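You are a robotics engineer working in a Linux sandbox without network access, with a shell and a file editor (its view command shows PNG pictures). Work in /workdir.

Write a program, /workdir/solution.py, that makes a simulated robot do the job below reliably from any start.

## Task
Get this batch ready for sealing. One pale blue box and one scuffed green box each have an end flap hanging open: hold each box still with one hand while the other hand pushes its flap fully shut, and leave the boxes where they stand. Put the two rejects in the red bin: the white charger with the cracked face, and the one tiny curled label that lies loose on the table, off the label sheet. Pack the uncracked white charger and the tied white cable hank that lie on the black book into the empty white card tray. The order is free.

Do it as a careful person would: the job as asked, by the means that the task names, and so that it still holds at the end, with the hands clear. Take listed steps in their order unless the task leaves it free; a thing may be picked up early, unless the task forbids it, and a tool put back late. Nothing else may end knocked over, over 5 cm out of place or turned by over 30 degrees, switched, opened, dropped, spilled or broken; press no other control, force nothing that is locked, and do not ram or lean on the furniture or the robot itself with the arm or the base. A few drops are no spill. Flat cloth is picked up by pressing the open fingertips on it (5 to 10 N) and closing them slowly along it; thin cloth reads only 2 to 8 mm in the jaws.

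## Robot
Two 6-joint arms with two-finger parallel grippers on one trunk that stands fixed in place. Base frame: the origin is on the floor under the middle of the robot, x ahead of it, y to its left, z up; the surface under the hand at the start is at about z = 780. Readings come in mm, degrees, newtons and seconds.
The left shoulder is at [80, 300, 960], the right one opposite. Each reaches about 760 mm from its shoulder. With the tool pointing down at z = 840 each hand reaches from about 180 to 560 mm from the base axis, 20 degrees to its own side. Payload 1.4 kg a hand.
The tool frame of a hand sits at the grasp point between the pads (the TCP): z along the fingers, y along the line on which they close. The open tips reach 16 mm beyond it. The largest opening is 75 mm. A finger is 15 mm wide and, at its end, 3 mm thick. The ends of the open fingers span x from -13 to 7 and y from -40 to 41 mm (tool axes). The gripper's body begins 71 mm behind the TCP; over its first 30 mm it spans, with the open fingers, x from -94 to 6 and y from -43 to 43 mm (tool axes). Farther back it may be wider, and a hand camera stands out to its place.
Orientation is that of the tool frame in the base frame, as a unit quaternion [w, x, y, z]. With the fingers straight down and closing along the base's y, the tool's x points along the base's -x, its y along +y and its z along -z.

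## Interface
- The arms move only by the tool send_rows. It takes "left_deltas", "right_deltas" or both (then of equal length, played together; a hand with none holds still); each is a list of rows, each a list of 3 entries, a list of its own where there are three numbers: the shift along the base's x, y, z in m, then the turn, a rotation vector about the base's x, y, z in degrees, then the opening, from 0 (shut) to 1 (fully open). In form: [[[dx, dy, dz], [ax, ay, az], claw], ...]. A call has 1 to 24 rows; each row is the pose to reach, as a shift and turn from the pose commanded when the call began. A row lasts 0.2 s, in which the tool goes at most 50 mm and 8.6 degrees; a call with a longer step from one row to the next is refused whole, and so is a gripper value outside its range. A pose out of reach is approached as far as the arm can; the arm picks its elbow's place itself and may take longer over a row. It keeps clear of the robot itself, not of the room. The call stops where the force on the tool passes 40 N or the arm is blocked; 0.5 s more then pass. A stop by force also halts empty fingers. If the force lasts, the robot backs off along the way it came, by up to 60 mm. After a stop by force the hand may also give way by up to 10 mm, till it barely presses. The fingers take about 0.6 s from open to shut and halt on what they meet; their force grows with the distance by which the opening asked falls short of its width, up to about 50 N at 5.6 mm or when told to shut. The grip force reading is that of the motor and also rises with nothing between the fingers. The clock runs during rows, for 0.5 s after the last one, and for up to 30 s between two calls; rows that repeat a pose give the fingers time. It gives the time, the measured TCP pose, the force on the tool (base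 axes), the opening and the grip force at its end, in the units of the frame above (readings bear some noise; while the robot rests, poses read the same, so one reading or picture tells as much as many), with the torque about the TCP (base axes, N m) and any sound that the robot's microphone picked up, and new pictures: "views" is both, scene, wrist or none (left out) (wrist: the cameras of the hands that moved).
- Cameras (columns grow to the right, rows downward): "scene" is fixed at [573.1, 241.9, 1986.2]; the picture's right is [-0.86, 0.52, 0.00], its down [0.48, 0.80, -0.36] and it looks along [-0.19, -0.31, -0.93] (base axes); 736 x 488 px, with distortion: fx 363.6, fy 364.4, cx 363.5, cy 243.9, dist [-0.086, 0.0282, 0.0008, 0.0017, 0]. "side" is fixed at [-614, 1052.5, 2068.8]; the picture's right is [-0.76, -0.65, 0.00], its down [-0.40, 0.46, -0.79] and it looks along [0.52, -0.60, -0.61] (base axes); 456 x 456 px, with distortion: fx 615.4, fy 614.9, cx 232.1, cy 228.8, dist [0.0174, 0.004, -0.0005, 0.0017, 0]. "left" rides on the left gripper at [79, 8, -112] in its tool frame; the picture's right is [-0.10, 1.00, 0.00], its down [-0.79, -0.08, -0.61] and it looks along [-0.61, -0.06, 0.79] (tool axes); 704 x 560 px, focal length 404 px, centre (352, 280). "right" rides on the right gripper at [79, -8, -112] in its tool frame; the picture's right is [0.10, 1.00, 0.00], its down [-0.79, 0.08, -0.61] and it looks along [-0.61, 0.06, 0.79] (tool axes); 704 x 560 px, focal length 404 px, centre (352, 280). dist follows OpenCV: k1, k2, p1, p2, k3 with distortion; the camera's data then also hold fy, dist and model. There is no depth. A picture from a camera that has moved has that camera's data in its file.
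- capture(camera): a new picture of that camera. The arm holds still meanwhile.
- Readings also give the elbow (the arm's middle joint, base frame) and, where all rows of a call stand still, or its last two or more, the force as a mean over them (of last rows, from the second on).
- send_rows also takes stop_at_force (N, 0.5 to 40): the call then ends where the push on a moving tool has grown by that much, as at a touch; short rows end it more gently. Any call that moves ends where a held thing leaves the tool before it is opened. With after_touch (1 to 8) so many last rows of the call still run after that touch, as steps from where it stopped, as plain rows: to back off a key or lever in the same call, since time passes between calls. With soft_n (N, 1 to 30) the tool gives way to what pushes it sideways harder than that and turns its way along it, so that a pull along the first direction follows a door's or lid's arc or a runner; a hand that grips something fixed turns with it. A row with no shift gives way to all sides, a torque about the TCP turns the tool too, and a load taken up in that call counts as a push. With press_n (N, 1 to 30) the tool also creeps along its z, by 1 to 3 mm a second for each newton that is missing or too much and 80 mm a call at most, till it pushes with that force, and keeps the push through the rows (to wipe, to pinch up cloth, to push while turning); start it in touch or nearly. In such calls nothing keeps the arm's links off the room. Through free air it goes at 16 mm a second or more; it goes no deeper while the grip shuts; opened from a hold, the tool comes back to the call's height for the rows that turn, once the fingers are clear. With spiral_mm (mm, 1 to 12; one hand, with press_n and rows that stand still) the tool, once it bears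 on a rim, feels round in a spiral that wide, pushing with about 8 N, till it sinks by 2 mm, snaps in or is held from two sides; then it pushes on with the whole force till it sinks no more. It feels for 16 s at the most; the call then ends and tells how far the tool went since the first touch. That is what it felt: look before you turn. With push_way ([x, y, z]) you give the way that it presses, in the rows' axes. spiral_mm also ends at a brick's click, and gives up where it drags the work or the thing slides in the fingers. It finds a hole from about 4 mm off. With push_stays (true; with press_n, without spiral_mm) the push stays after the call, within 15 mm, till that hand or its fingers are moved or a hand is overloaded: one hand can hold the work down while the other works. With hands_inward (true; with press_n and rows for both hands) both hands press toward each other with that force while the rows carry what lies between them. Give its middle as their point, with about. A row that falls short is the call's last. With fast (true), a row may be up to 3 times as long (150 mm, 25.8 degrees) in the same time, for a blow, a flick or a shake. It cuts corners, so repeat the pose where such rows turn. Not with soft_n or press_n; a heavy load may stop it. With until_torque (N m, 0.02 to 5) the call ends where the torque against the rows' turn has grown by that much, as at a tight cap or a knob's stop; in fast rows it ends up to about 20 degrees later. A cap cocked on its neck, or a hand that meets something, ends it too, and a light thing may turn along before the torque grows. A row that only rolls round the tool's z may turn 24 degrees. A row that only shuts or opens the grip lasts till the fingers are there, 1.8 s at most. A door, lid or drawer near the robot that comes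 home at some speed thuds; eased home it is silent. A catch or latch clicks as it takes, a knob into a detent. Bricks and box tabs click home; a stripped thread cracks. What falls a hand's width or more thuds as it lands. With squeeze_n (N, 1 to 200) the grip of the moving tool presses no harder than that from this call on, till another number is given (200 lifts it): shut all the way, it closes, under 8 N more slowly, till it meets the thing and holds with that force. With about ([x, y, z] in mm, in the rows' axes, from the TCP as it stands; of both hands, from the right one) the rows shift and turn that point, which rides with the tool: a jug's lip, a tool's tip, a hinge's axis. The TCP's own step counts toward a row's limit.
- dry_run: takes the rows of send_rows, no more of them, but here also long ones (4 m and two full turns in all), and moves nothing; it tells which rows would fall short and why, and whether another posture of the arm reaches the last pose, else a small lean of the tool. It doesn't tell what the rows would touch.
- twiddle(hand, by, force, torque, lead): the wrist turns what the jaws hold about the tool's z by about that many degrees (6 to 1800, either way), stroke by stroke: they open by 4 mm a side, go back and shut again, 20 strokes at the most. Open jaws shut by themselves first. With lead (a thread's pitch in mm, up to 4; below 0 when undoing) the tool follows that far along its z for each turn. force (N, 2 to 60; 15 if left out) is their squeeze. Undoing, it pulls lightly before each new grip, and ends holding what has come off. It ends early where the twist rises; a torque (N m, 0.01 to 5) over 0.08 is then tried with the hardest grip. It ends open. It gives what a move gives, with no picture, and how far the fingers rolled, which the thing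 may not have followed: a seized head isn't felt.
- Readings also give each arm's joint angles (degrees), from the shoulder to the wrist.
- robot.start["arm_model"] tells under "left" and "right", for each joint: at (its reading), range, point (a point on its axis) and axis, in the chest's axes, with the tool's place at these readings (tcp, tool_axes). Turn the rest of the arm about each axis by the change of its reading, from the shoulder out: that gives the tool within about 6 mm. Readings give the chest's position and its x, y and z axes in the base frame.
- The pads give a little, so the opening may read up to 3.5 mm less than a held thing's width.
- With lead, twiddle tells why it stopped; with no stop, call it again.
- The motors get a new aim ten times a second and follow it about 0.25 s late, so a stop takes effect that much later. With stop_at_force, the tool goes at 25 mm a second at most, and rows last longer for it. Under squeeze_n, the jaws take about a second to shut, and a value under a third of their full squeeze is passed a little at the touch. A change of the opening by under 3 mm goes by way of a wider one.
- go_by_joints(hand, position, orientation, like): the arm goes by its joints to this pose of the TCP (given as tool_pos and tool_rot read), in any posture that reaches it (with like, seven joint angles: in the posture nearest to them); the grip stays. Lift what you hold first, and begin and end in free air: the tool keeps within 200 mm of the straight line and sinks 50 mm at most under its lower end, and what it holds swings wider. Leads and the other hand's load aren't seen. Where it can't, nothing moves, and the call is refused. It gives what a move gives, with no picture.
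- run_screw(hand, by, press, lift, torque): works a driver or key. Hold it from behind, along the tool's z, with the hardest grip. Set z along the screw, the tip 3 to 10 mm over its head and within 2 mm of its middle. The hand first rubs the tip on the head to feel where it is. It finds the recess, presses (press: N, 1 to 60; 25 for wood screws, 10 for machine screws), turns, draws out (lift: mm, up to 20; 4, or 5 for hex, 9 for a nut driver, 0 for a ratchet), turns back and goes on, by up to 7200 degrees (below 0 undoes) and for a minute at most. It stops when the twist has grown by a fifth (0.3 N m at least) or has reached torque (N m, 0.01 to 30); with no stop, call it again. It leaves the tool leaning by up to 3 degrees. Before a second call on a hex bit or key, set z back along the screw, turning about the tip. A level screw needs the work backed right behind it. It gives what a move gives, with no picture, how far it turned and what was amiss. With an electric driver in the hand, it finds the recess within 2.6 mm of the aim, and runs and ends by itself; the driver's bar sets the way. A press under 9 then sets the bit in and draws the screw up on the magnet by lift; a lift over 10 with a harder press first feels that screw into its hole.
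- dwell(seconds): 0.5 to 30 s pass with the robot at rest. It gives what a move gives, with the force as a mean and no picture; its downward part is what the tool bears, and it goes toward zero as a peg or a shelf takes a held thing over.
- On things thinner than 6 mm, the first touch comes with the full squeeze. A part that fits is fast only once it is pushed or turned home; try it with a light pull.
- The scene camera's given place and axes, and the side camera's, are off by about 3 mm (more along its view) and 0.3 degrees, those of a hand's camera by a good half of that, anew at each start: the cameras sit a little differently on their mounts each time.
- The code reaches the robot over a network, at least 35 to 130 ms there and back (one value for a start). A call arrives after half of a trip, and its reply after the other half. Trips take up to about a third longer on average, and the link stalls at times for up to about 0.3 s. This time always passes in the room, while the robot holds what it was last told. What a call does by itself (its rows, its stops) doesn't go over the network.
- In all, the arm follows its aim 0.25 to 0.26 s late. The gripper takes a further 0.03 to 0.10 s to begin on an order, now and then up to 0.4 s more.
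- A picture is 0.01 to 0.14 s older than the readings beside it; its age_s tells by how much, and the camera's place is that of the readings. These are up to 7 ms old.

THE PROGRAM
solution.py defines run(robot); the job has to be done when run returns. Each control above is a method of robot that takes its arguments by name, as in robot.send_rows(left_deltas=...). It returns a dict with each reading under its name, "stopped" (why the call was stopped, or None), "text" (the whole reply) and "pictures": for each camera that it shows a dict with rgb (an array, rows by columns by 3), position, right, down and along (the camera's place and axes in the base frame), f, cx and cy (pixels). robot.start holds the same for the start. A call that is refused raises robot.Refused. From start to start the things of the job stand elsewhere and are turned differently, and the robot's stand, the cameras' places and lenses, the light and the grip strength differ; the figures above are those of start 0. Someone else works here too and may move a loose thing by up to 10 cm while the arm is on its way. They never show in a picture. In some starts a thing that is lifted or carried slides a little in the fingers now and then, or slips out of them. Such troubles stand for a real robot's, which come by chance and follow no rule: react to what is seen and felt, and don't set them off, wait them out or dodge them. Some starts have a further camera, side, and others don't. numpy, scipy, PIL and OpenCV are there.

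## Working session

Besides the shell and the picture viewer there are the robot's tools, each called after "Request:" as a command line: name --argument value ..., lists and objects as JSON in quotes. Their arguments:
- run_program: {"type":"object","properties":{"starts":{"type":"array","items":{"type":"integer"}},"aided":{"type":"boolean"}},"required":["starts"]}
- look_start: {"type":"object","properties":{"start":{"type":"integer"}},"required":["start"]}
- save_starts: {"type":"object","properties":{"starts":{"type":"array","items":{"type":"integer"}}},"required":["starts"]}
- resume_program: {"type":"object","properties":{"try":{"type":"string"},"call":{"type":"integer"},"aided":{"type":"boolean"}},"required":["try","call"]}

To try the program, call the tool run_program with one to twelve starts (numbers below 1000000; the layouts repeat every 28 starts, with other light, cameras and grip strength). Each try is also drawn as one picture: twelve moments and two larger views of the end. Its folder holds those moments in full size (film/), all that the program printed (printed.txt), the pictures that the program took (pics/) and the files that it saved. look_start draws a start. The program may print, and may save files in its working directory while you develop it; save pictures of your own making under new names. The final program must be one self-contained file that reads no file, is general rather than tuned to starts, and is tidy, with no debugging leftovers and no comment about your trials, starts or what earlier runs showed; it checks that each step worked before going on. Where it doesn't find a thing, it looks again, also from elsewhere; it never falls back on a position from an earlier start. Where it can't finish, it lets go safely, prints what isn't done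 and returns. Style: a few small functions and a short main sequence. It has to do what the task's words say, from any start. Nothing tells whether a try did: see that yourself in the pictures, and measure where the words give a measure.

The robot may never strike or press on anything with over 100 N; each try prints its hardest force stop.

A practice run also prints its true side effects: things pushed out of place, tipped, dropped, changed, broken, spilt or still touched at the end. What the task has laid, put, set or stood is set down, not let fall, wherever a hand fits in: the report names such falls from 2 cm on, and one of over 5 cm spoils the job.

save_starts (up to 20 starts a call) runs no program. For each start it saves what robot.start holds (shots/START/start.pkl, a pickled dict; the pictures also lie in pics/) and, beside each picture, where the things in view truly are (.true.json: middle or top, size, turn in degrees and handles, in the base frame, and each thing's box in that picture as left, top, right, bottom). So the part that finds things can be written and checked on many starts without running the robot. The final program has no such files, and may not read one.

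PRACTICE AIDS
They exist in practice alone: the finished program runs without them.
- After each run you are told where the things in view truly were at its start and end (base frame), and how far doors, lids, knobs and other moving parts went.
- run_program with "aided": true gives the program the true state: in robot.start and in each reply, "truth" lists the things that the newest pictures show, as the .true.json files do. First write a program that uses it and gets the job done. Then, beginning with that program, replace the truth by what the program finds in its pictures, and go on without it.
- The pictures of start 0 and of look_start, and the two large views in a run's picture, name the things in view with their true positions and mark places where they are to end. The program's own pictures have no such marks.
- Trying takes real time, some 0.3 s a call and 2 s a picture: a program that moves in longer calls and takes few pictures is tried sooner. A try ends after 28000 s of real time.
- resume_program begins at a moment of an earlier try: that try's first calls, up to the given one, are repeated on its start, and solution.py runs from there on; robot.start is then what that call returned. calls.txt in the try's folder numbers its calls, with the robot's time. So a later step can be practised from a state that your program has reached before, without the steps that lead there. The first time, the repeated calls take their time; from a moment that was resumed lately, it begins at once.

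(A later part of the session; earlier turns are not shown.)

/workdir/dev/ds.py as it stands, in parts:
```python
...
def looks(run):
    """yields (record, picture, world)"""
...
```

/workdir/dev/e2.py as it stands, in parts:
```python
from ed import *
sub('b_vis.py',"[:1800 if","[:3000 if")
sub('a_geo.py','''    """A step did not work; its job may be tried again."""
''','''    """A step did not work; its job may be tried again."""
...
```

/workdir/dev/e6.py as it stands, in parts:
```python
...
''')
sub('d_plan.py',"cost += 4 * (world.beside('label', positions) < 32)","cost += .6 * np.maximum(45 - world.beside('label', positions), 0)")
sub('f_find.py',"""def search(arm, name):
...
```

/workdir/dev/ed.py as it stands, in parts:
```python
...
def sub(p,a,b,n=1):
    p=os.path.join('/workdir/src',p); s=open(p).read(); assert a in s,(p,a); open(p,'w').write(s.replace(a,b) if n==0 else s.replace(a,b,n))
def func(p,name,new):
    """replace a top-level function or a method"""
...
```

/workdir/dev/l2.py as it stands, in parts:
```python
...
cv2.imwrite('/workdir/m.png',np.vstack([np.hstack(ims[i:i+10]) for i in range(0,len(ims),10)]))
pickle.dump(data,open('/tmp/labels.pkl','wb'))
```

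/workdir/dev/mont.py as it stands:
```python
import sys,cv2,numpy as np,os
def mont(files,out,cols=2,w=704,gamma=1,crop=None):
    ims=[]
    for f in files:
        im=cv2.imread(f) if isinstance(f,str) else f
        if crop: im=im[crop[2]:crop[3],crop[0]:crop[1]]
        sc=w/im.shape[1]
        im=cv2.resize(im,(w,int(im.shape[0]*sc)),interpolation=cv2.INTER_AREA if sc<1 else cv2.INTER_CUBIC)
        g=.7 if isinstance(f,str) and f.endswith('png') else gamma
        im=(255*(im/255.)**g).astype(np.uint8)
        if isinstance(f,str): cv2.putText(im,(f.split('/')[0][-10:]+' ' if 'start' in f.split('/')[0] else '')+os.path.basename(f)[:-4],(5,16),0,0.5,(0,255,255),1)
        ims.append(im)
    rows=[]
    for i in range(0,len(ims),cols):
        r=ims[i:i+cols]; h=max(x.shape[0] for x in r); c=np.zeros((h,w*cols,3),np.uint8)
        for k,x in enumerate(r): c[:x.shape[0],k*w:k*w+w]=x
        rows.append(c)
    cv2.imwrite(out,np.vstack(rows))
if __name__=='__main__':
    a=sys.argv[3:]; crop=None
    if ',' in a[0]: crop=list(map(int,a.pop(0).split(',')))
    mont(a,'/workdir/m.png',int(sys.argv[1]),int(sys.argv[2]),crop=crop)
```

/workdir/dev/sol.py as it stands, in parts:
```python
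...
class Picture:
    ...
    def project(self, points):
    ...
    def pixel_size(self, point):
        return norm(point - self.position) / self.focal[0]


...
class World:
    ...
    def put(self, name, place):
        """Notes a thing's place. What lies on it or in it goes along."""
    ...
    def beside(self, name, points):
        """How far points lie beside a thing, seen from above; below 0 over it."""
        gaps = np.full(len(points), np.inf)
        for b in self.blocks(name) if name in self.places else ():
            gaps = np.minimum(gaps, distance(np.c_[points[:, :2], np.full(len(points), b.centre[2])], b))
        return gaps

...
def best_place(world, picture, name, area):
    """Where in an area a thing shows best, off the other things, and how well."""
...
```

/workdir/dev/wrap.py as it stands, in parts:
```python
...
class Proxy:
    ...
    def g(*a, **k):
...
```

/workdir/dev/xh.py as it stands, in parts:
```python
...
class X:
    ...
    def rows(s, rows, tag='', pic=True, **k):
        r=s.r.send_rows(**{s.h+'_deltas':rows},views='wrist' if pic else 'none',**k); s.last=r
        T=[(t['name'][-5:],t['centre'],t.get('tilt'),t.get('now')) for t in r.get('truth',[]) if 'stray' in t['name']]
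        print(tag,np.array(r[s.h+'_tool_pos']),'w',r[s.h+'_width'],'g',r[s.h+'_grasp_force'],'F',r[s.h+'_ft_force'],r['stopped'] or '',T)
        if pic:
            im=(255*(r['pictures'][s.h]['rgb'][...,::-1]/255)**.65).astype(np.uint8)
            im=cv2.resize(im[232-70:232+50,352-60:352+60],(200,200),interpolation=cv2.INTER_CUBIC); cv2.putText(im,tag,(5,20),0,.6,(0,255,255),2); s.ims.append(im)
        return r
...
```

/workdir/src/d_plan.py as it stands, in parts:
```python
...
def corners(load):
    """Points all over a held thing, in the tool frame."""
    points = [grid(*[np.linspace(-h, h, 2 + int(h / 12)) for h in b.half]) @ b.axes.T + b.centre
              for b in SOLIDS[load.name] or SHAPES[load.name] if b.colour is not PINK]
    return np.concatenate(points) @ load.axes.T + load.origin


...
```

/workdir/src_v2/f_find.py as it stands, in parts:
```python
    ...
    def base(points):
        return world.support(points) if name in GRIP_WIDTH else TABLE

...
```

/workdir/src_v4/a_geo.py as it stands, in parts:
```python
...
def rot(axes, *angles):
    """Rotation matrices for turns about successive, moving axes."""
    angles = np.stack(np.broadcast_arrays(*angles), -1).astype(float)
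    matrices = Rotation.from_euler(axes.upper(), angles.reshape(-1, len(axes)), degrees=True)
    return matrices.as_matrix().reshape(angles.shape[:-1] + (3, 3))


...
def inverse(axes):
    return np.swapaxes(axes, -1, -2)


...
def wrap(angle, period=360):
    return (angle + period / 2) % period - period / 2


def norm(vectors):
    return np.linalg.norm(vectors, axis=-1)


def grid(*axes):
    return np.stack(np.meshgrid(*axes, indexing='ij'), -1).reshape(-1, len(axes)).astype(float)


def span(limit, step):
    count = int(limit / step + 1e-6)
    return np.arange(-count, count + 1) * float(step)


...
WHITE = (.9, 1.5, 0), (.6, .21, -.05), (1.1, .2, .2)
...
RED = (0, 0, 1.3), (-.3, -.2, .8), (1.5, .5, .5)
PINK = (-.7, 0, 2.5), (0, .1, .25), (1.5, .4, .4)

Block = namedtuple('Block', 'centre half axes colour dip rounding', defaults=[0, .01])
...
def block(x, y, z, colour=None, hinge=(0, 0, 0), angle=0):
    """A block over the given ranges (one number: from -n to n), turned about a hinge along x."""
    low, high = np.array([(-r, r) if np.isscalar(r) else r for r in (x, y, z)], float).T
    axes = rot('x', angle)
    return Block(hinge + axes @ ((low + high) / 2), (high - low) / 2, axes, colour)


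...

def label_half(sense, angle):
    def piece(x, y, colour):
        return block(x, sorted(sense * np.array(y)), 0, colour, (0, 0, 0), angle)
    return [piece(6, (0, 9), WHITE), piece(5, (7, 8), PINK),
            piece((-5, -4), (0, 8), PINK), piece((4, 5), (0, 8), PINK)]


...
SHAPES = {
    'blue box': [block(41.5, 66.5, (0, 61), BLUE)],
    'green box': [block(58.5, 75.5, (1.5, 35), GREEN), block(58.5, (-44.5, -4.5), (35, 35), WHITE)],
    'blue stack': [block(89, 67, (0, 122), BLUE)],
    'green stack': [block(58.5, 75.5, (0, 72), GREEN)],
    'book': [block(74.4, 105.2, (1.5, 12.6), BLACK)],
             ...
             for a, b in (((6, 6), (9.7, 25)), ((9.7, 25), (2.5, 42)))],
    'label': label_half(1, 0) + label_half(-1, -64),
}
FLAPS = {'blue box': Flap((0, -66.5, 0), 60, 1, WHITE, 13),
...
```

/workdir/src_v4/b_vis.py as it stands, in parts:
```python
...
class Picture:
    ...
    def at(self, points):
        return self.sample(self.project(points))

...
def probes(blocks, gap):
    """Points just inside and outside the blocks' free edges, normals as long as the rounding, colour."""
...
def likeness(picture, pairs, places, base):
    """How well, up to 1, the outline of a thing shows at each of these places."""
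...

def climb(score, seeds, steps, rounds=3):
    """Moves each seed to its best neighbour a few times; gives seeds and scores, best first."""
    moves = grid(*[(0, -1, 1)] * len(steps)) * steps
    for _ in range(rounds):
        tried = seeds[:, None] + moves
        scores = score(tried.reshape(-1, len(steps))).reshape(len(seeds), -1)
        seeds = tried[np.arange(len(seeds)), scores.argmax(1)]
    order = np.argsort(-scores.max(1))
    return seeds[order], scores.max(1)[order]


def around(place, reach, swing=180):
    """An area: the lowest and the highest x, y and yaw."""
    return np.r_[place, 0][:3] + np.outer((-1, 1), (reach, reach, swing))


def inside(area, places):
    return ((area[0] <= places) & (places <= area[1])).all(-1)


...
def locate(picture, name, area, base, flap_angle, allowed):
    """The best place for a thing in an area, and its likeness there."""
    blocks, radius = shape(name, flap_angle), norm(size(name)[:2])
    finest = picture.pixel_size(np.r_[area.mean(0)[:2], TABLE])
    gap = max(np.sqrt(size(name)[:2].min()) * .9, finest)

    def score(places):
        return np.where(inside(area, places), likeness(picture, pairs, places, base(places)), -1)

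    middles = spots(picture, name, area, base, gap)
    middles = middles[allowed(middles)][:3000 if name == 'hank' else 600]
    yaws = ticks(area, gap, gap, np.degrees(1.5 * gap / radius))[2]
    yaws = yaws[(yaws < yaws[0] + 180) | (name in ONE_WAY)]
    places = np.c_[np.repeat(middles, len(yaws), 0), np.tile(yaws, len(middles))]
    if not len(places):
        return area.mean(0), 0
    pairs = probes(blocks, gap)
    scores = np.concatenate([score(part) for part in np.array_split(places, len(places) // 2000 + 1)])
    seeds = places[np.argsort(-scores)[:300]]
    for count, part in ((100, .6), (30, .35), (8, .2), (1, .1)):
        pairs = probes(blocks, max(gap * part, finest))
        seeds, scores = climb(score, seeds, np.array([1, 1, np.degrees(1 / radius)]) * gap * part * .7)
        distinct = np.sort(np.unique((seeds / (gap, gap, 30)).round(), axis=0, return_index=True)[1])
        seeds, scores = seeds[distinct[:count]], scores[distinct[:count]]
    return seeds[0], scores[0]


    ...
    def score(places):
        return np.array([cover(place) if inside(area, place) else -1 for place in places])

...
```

View /workdir/m.png

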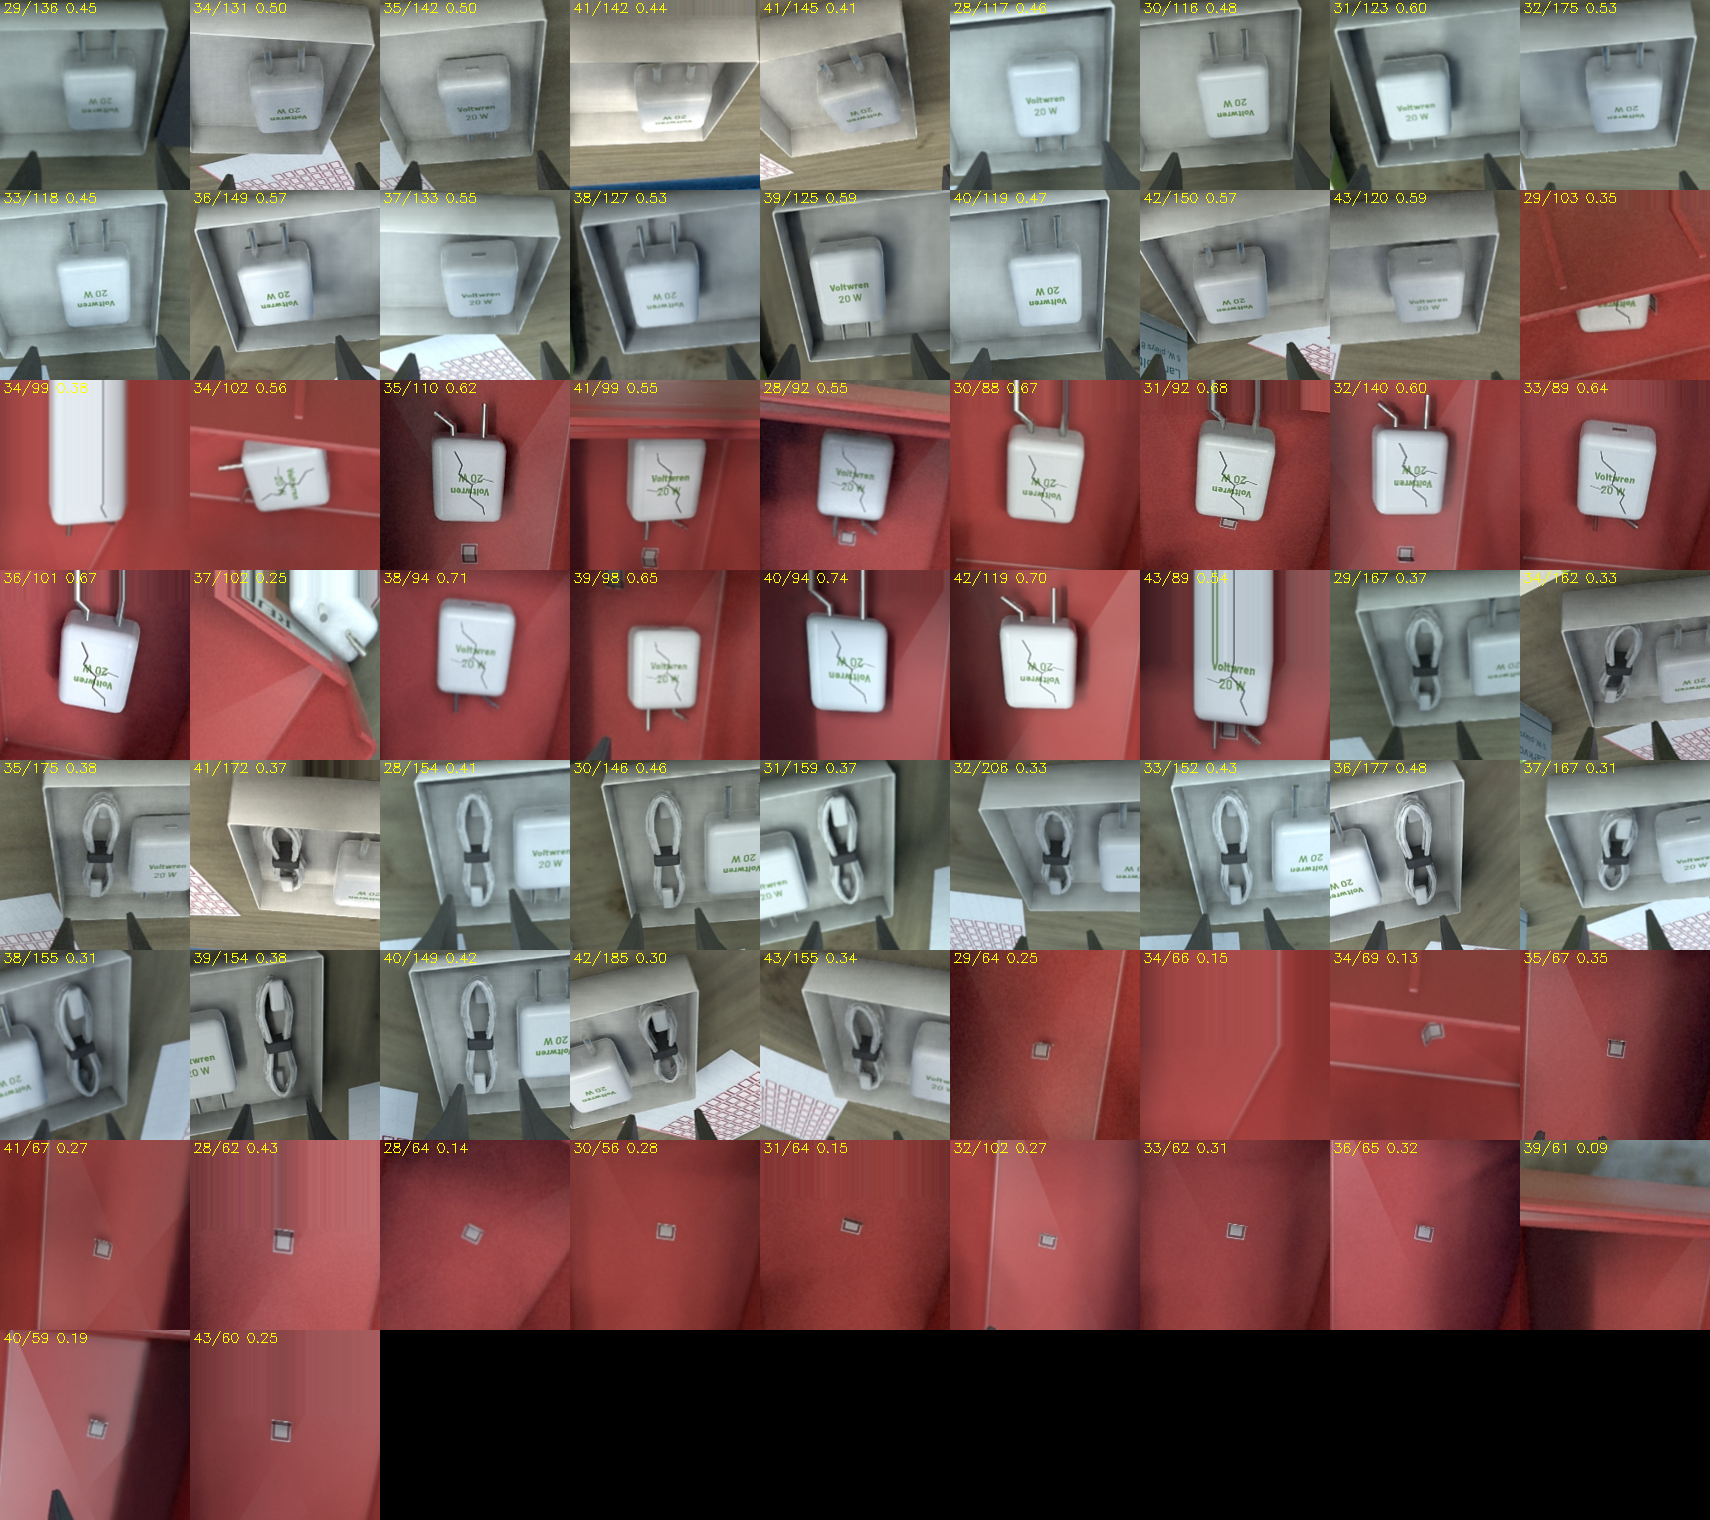

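```bash
cd /workdir; cp -r src src_v5; cd dev; cat > e.py <<'E'
from ed import *
sub('a_geo.py',"PINK = (-.7, 0, 2.5), (0, .1, .25), (1.5, .4, .4)\n","")
func('a_geo.py','label_half','''
def folded_label(angle, height):
    """The label's two halves, printed side up at angle 0, with their fold at this height."""
    return [block(6, y, 0, WHITE, (0, 0, height), angle + curl) for y, curl in (((0, 9), 0), ((-9, 0), -64))]
''')
sub('a_geo.py',"    'label': label_half(1, 0) + label_half(-1, -64),\n","    'label': folded_label(0, 0),\n    'label face down': folded_label(212, 4.8),\n")
sub('d_plan.py'," or SHAPES[load.name] if b.colour is not PINK]"," or SHAPES[load.name]]")
sub('b_vis.py','''def climb(''','''def label_likeness(picture, halves, gap, places, base):
    """How well, up to 1, the picture fits the look of the folded label at each of these places."""
    points, axes = grid(span(11, gap), span(14, gap), [2]), rot('z', places[:, 2])
    origin = np.c_[places[:, :2], np.broadcast_to(base, len(places))][:, None]
    eye, look = (picture.position - origin) @ axes, 0
    for half, sense in zip(halves, (1, -1)):
        start, ray = (eye - half.centre) @ half.axes, (points - eye) @ half.axes
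        hit = start - ray * start[..., 2:] / ray[..., 2:]
        inset = np.minimum(half.half[0] - abs(hit[..., 0]), half.half[1] - sense * hit[..., 1])
        cover = np.clip(np.minimum(inset, half.half[1] + sense * hit[..., 1]) / gap + .5, 0, 1)
        face = np.sign(start[..., 2])
        frame = (face > 0) * np.exp(-(inset - 1.5) ** 2 / gap) / np.sqrt(max(gap, 1))
        look = look + cover * (face * half.axes[2, 2] * (1 - 1.3 * frame) - look)
    pale = picture.at(points @ inverse(axes) + origin) @ (1, 1, -1)
    shown = np.isfinite(pale).all(1)
    look, pale = (values - values.mean(1, keepdims=True) for values in (look, np.nan_to_num(pale)))
    return shown * (look * pale).sum(1) / norm(look) / np.hypot(norm(pale), .04 * np.sqrt(len(points)))


def climb(''')
sub('b_vis.py','''    def score(places):
        return np.where(inside(area, places), likeness(picture, pairs, places, base(places)), -1)
''','''    def scorer(gap):
        match = (partial(label_likeness, picture, blocks, gap) if 'label' in name
                 else partial(likeness, picture, probes(blocks, gap)))
        return lambda places: np.where(inside(area, places), match(places, base(places)), -1)
''')
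sub('b_vis.py','''    pairs = probes(blocks, gap)
    scores = np.concatenate([score(part) for part in np.array_split(places, len(places) // 2000 + 1)])
''','''    scores = np.concatenate(list(map(scorer(gap), np.array_split(places, len(places) // 2000 + 1))))
''')
sub('b_vis.py','''        pairs = probes(blocks, max(gap * part, finest))
        seeds, scores = climb(score, seeds, np.array([1, 1, np.degrees(1 / radius)]) * gap * part * .7)
''','''        steps = np.array([1, 1, np.degrees(1 / radius)]) * gap * part * .7
        seeds, scores = climb(scorer(max(gap * part, finest)), seeds, steps)
''')
sub('b_vis.py','''        match = (partial(label''','''        fit = (partial(label''')
sub('b_vis.py','''                 else partial(likeness''','''               else partial(likeness''')
sub('b_vis.py','''places), match(places, base(places)), -1)''','''places), fit(places, base(places)), -1)''')
E
python3 e.py; sh mk.sh; cat > l3.py <<'E'
from ds import *
data=pickle.load(open('/tmp/labels.pkl','rb')); rows=[]
for run,n,p,t,old in data[::int(sys.argv[1])]:
    W=[g()[1] for l,g in looks(run) if l['n']==n][0]; W.places.pop('label',None)
    v=p.position-np.r_[t[:2],782]; t0=time.time()
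    pl,sc=best_place(W,p,'label',around(t[:2]+(20,-10),130)); t1=time.time()-t0
    W.put('label face down',t); f,fs=best_place(W,p,'label',around(t[:2]+(20,-10),130)) if 0 else (0,0)
    def allowed(q): return np.all([norm(q-t[:2])>22]+[W.beside(o,q)>3 for o in W.places],0)
    neg=[locate(p,k,around(t[:2],200),partial(W.support,'label'),0,allowed) for k in('label','label face down')]
    tent=locate(p,'label face down',around(t[:2],20),partial(W.support,'label'),0,lambda q:q[:,0]>0)[1]
    rows.append((np.degrees(np.arctan2(-v[0],v[2])),'%s/%d d%.0f e(%.1f %.1f %.0f) %.2f tent %.2f | neg %.2f %s %.2f %s %.1fs'%(run[9:],n,norm(v),*(pl[:2]-t[:2]),wrap(pl[2]+90),sc,tent,neg[0][1],neg[0][0][:2].round(),neg[1][1],neg[1][0][:2].round(),t1)))
for a,r in sorted(rows): print('a%.0f'%a,r)
E
python3 l3.py 1
```

```text
Still running in the background as job /tmp/bash_jobs.1000/005cb7d1b1ae (pid 7741).
```

```bash
cat /tmp/bash_jobs.1000/005cb7d1b1ae/stdout; tail -5 /tmp/bash_jobs.1000/005cb7d1b1ae/stderr
```

```text
a19 30/33 d235 e(0.3 0.3 -0) 0.89 tent 0.59 | neg 0.44 [373. -69.] 0.54 [380. -67.] 4.0s
a19 28/37 d236 e(-0.8 0.9 0) 0.88 tent 0.73 | neg 0.66 [ 551. -384.] 0.61 [ 547. -390.] 3.4s
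a19 43/36 d238 e(-0.6 1.4 0) 0.89 tent 0.55 | neg 0.49 [ 628. -441.] 0.58 [ 625. -444.] 4.2s
a19 35/39 d234 e(-0.3 0.5 -0) 0.85 tent 0.44 | neg 0.49 [ 578. -444.] 0.61 [ 575. -470.] 3.8s
a19 34/39 d238 e(-0.0 0.2 -0) 0.86 tent 0.73 | neg 0.49 [ 585. -487.] 0.62 [ 583. -514.] 3.4s
a20 40/36 d236 e(-0.2 0.3 -0) 0.90 tent 0.69 | neg 0.44 [ 528. -237.] 0.56 [ 527. -241.] 3.5s
a20 33/36 d236 e(-0.1 -0.2 0) 0.88 tent 0.56 | neg 0.49 [ 580. -391.] 0.61 [ 602. -390.] 3.5s
a22 41/38 d235 e(0.0 -1.5 1) 0.86 tent 0.60 | neg 0.44 [ 627. -286.] 0.56 [ 624. -290.] 3.8s
a23 29/36 d236 e(-0.0 0.2 -1) 0.87 tent 0.55 | neg 0.51 [ 648. -494.] 0.57 [ 659. -438.] 3.3s
a23 36/35 d235 e(-0.8 0.2 2) 0.83 tent 0.44 | neg 0.65 [ 657. -341.] 0.61 [ 627. -349.] 4.0s
a24 42/34 d317 e(0.9 0.3 -1) 0.88 tent 0.74 | neg 0.52 [ 532. -176.] 0.60 [483. -48.] 2.8s
a24 32/40 d236 e(-0.6 0.4 -1) 0.84 tent 0.49 | neg 0.69 [ 658. -488.] 0.66 [ 628. -497.] 4.0s
a25 28/35 d268 e(-0.5 1.4 -0) 0.86 tent 0.73 | neg 0.66 [ 550. -389.] 0.64 [ 547. -390.] 3.7s
a25 36/33 d269 e(-0.8 0.5 -1) 0.88 tent 0.49 | neg 0.67 [ 657. -341.] 0.62 [ 653. -347.] 3.7s
a25 30/31 d266 e(0.5 0.3 0) 0.89 tent 0.65 | neg 0.39 [387.   1.] 0.58 [386.   1.] 4.5s
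a25 43/34 d272 e(-1.1 1.2 -2) 0.89 tent 0.56 | neg 0.44 [ 609. -342.] 0.57 [ 485. -100.] 3.8s
a26 40/34 d268 e(-0.3 0.7 -1) 0.87 tent 0.70 | neg 0.45 [ 537. -278.] 0.59 [ 529. -241.] 3.1s
a26 33/34 d270 e(0.5 -0.0 0) 0.88 tent 0.56 | neg 0.68 [ 608. -384.] 0.64 [ 603. -390.] 3.5s
a26 43/38 d171 e(-0.6 1.0 0) 0.83 tent 0.48 | neg 0.44 [ 636. -463.] 0.53 [ 632. -463.] 5.3s
a26 39/33 d271 e(-0.6 1.0 -2) 0.86 tent 0.71 | neg 0.50 [ 542. -501.] 0.59 [ 538. -496.] 3.6s
a26 29/34 d270 e(-0.2 0.2 -2) 0.87 tent 0.57 | neg 0.50 [ 648. -495.] 0.57 [491. -95.] 4.1s
a26 31/34 d268 e(-0.4 0.3 -1) 0.87 tent 0.54 | neg 0.48 [ 585. -391.] 0.60 [ 528. -211.] 3.1s
a27 34/41 d170 e(0.4 0.1 2) 0.80 tent 0.59 | neg 0.47 [ 592. -509.] 0.59 [ 581. -511.] 4.9s
a27 34/37 d270 e(-0.0 0.3 1) 0.84 tent 0.71 | neg 0.47 [ 616. -410.] 0.62 [ 612. -413.] 3.2s
a27 28/39 d171 e(-0.4 1.4 -5) 0.83 tent 0.58 | neg 0.45 [ 533. -412.] 0.58 [ 520. -416.] 4.9s
a27 35/41 d167 e(-0.1 0.8 -2) 0.76 tent 0.45 | neg 0.51 [ 599. -502.] 0.58 [ 573. -468.] 4.8s
a27 35/37 d265 e(-0.8 0.3 1) 0.86 tent 0.49 | neg 0.45 [ 590. -502.] 0.61 [ 575. -471.] 3.9s
a27 31/38 d266 e(-0.8 0.4 -2) 0.87 tent 0.53 | neg 0.48 [ 584. -391.] 0.60 [ 581. -393.] 3.5s
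a28 33/38 d171 e(0.0 -0.3 0) 0.78 tent 0.49 | neg 0.45 [ 588. -414.] 0.61 [ 576. -393.] 5.5s
a28 32/38 d272 e(-0.5 0.3 1) 0.89 tent 0.53 | neg 0.43 [ 579. -345.] 0.57 [ 488. -154.] 3.3s
a28 30/35 d170 e(0.3 0.3 1) 0.78 tent 0.48 | neg 0.40 [472.  -2.] 0.43 [389. -58.] 5.3s
a28 42/37 d242 e(-0.3 -1.1 1) 0.86 tent 0.64 | neg 0.49 [ 533. -179.] 0.54 [ 573. -236.] 4.3s
a28 40/38 d170 e(-0.2 0.6 1) 0.80 tent 0.55 | neg 0.38 [ 403. -150.] 0.48 [ 391. -110.] 4.4s
a28 39/35 d235 e(-0.6 1.0 -2) 0.86 tent 0.66 | neg 0.64 [ 551. -443.] 0.64 [ 548. -443.] 3.3s
a30 38/34 d286 e(0.9 1.2 -11) 0.80 tent 0.77 | neg 0.46 [ 661. -332.] 0.55 [488.   1.] 3.5s
a31 29/38 d170 e(-0.1 -0.2 1) 0.78 tent 0.47 | neg 0.49 [ 647. -492.] 0.58 [ 645. -484.] 4.1s
a32 36/37 d168 e(-1.1 0.2 0) 0.74 tent 0.44 | neg 0.48 [ 642. -404.] 0.55 [ 639. -395.] 5.1s
a32 41/40 d171 e(-0.2 -1.1 0) 0.78 tent 0.49 | neg 0.42 [ 582. -102.] 0.42 [ 506. -189.] 4.5s
a32 32/42 d170 e(-0.9 -0.1 -1) 0.76 tent 0.48 | neg 0.56 [ 630. -495.] 0.66 [ 625. -494.] 5.3s
a35 42/39 d172 e(-1.1 -1.8 -1) 0.76 tent 0.52 | neg 0.43 [ 586. -245.] 0.51 [ 585. -239.] 5.2s
a36 39/37 d171 e(-0.6 0.5 -1) 0.80 tent 0.51 | neg 0.55 [ 528. -443.] 0.64 [ 523. -443.] 4.4s
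a37 41/36 d268 e(-0.0 -0.5 -1) 0.76 tent 0.52 | neg 0.47 [ 634. -285.] 0.62 [ 632. -289.] 4.6s
a38 37/38 d235 e(0.4 0.1 7) 0.68 tent 0.58 | neg 0.53 [ 515. -346.] 0.60 [ 497. -344.] 4.8s
a40 37/36 d285 e(0.7 0.7 1) 0.73 tent 0.58 | neg 0.46 [ 596. -258.] 0.58 [ 593. -263.] 4.1s
a42 38/43 d321 e(6.5 3.8 -94) 0.69 tent 0.66 | neg 0.37 [ 627. -166.] 0.48 [ 625. -170.] 3.2s
a42 31/40 d232 e(-0.6 0.5 0) 0.78 tent 0.43 | neg 0.52 [ 584. -390.] 0.64 [ 579. -391.] 4.5s
a43 38/41 d390 e(6.2 4.2 -81) 0.71 tent 0.64 | neg 0.42 [ 600. -133.] 0.54 [ 599. -137.] 3.2s
a47 37/40 d165 e(91.9 -79.2 165) 0.53 tent 0.47 | neg 0.56 [ 571. -379.] 0.62 [ 609. -306.] 4.8s
a50 31/36 d230 e(149.2 -139.9 -101) 0.52 tent 0.43 | neg 0.55 [ 584. -390.] 0.62 [ 577. -389.] 5.0s
a53 31/42 d162 e(149.2 -139.9 -102) 0.53 tent 0.40 | neg 0.56 [ 581. -389.] 0.65 [ 595. -439.] 5.2s
```

```bash
cd /workdir/dev; cat > l4.py <<'E'
from ds import *
data={(r[9:],n):p for r,n,p,t,o in pickle.load(open('/tmp/labels.pkl','rb'))}; ims=[]
for s,n,x,y in [('28',37,551,-384),('36',35,657,-341),('32',40,658,-488),('33',34,608,-384),('39',35,551,-443),('31',42,581,-389),('34',39,583,-514),('43',34,485,-100),('30',31,386,1),('31',34,528,-211)]:
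    p=data[s,n]; c=np.array([x,y,782.]); u=p.project(c); h=int(45/p.pixel_size(c)); im=cv2.getRectSubPix((255*(p.rgb[...,::-1]/255)**.8).astype(np.uint8),(2*h,2*h),tuple(map(float,u)))
    im=cv2.resize(im,(240,240),interpolation=cv2.INTER_CUBIC); cv2.circle(im,(120,120),35,(0,255,255),1); cv2.putText(im,'%s/%d'%(s,n),(3,12),0,.45,(0,255,255),1); ims.append(im)
cv2.imwrite('/workdir/m.png',np.vstack([np.hstack(ims[i:i+5]) for i in range(0,len(ims),5)]))
E
python3 l4.py
```

```text
(no output)
```

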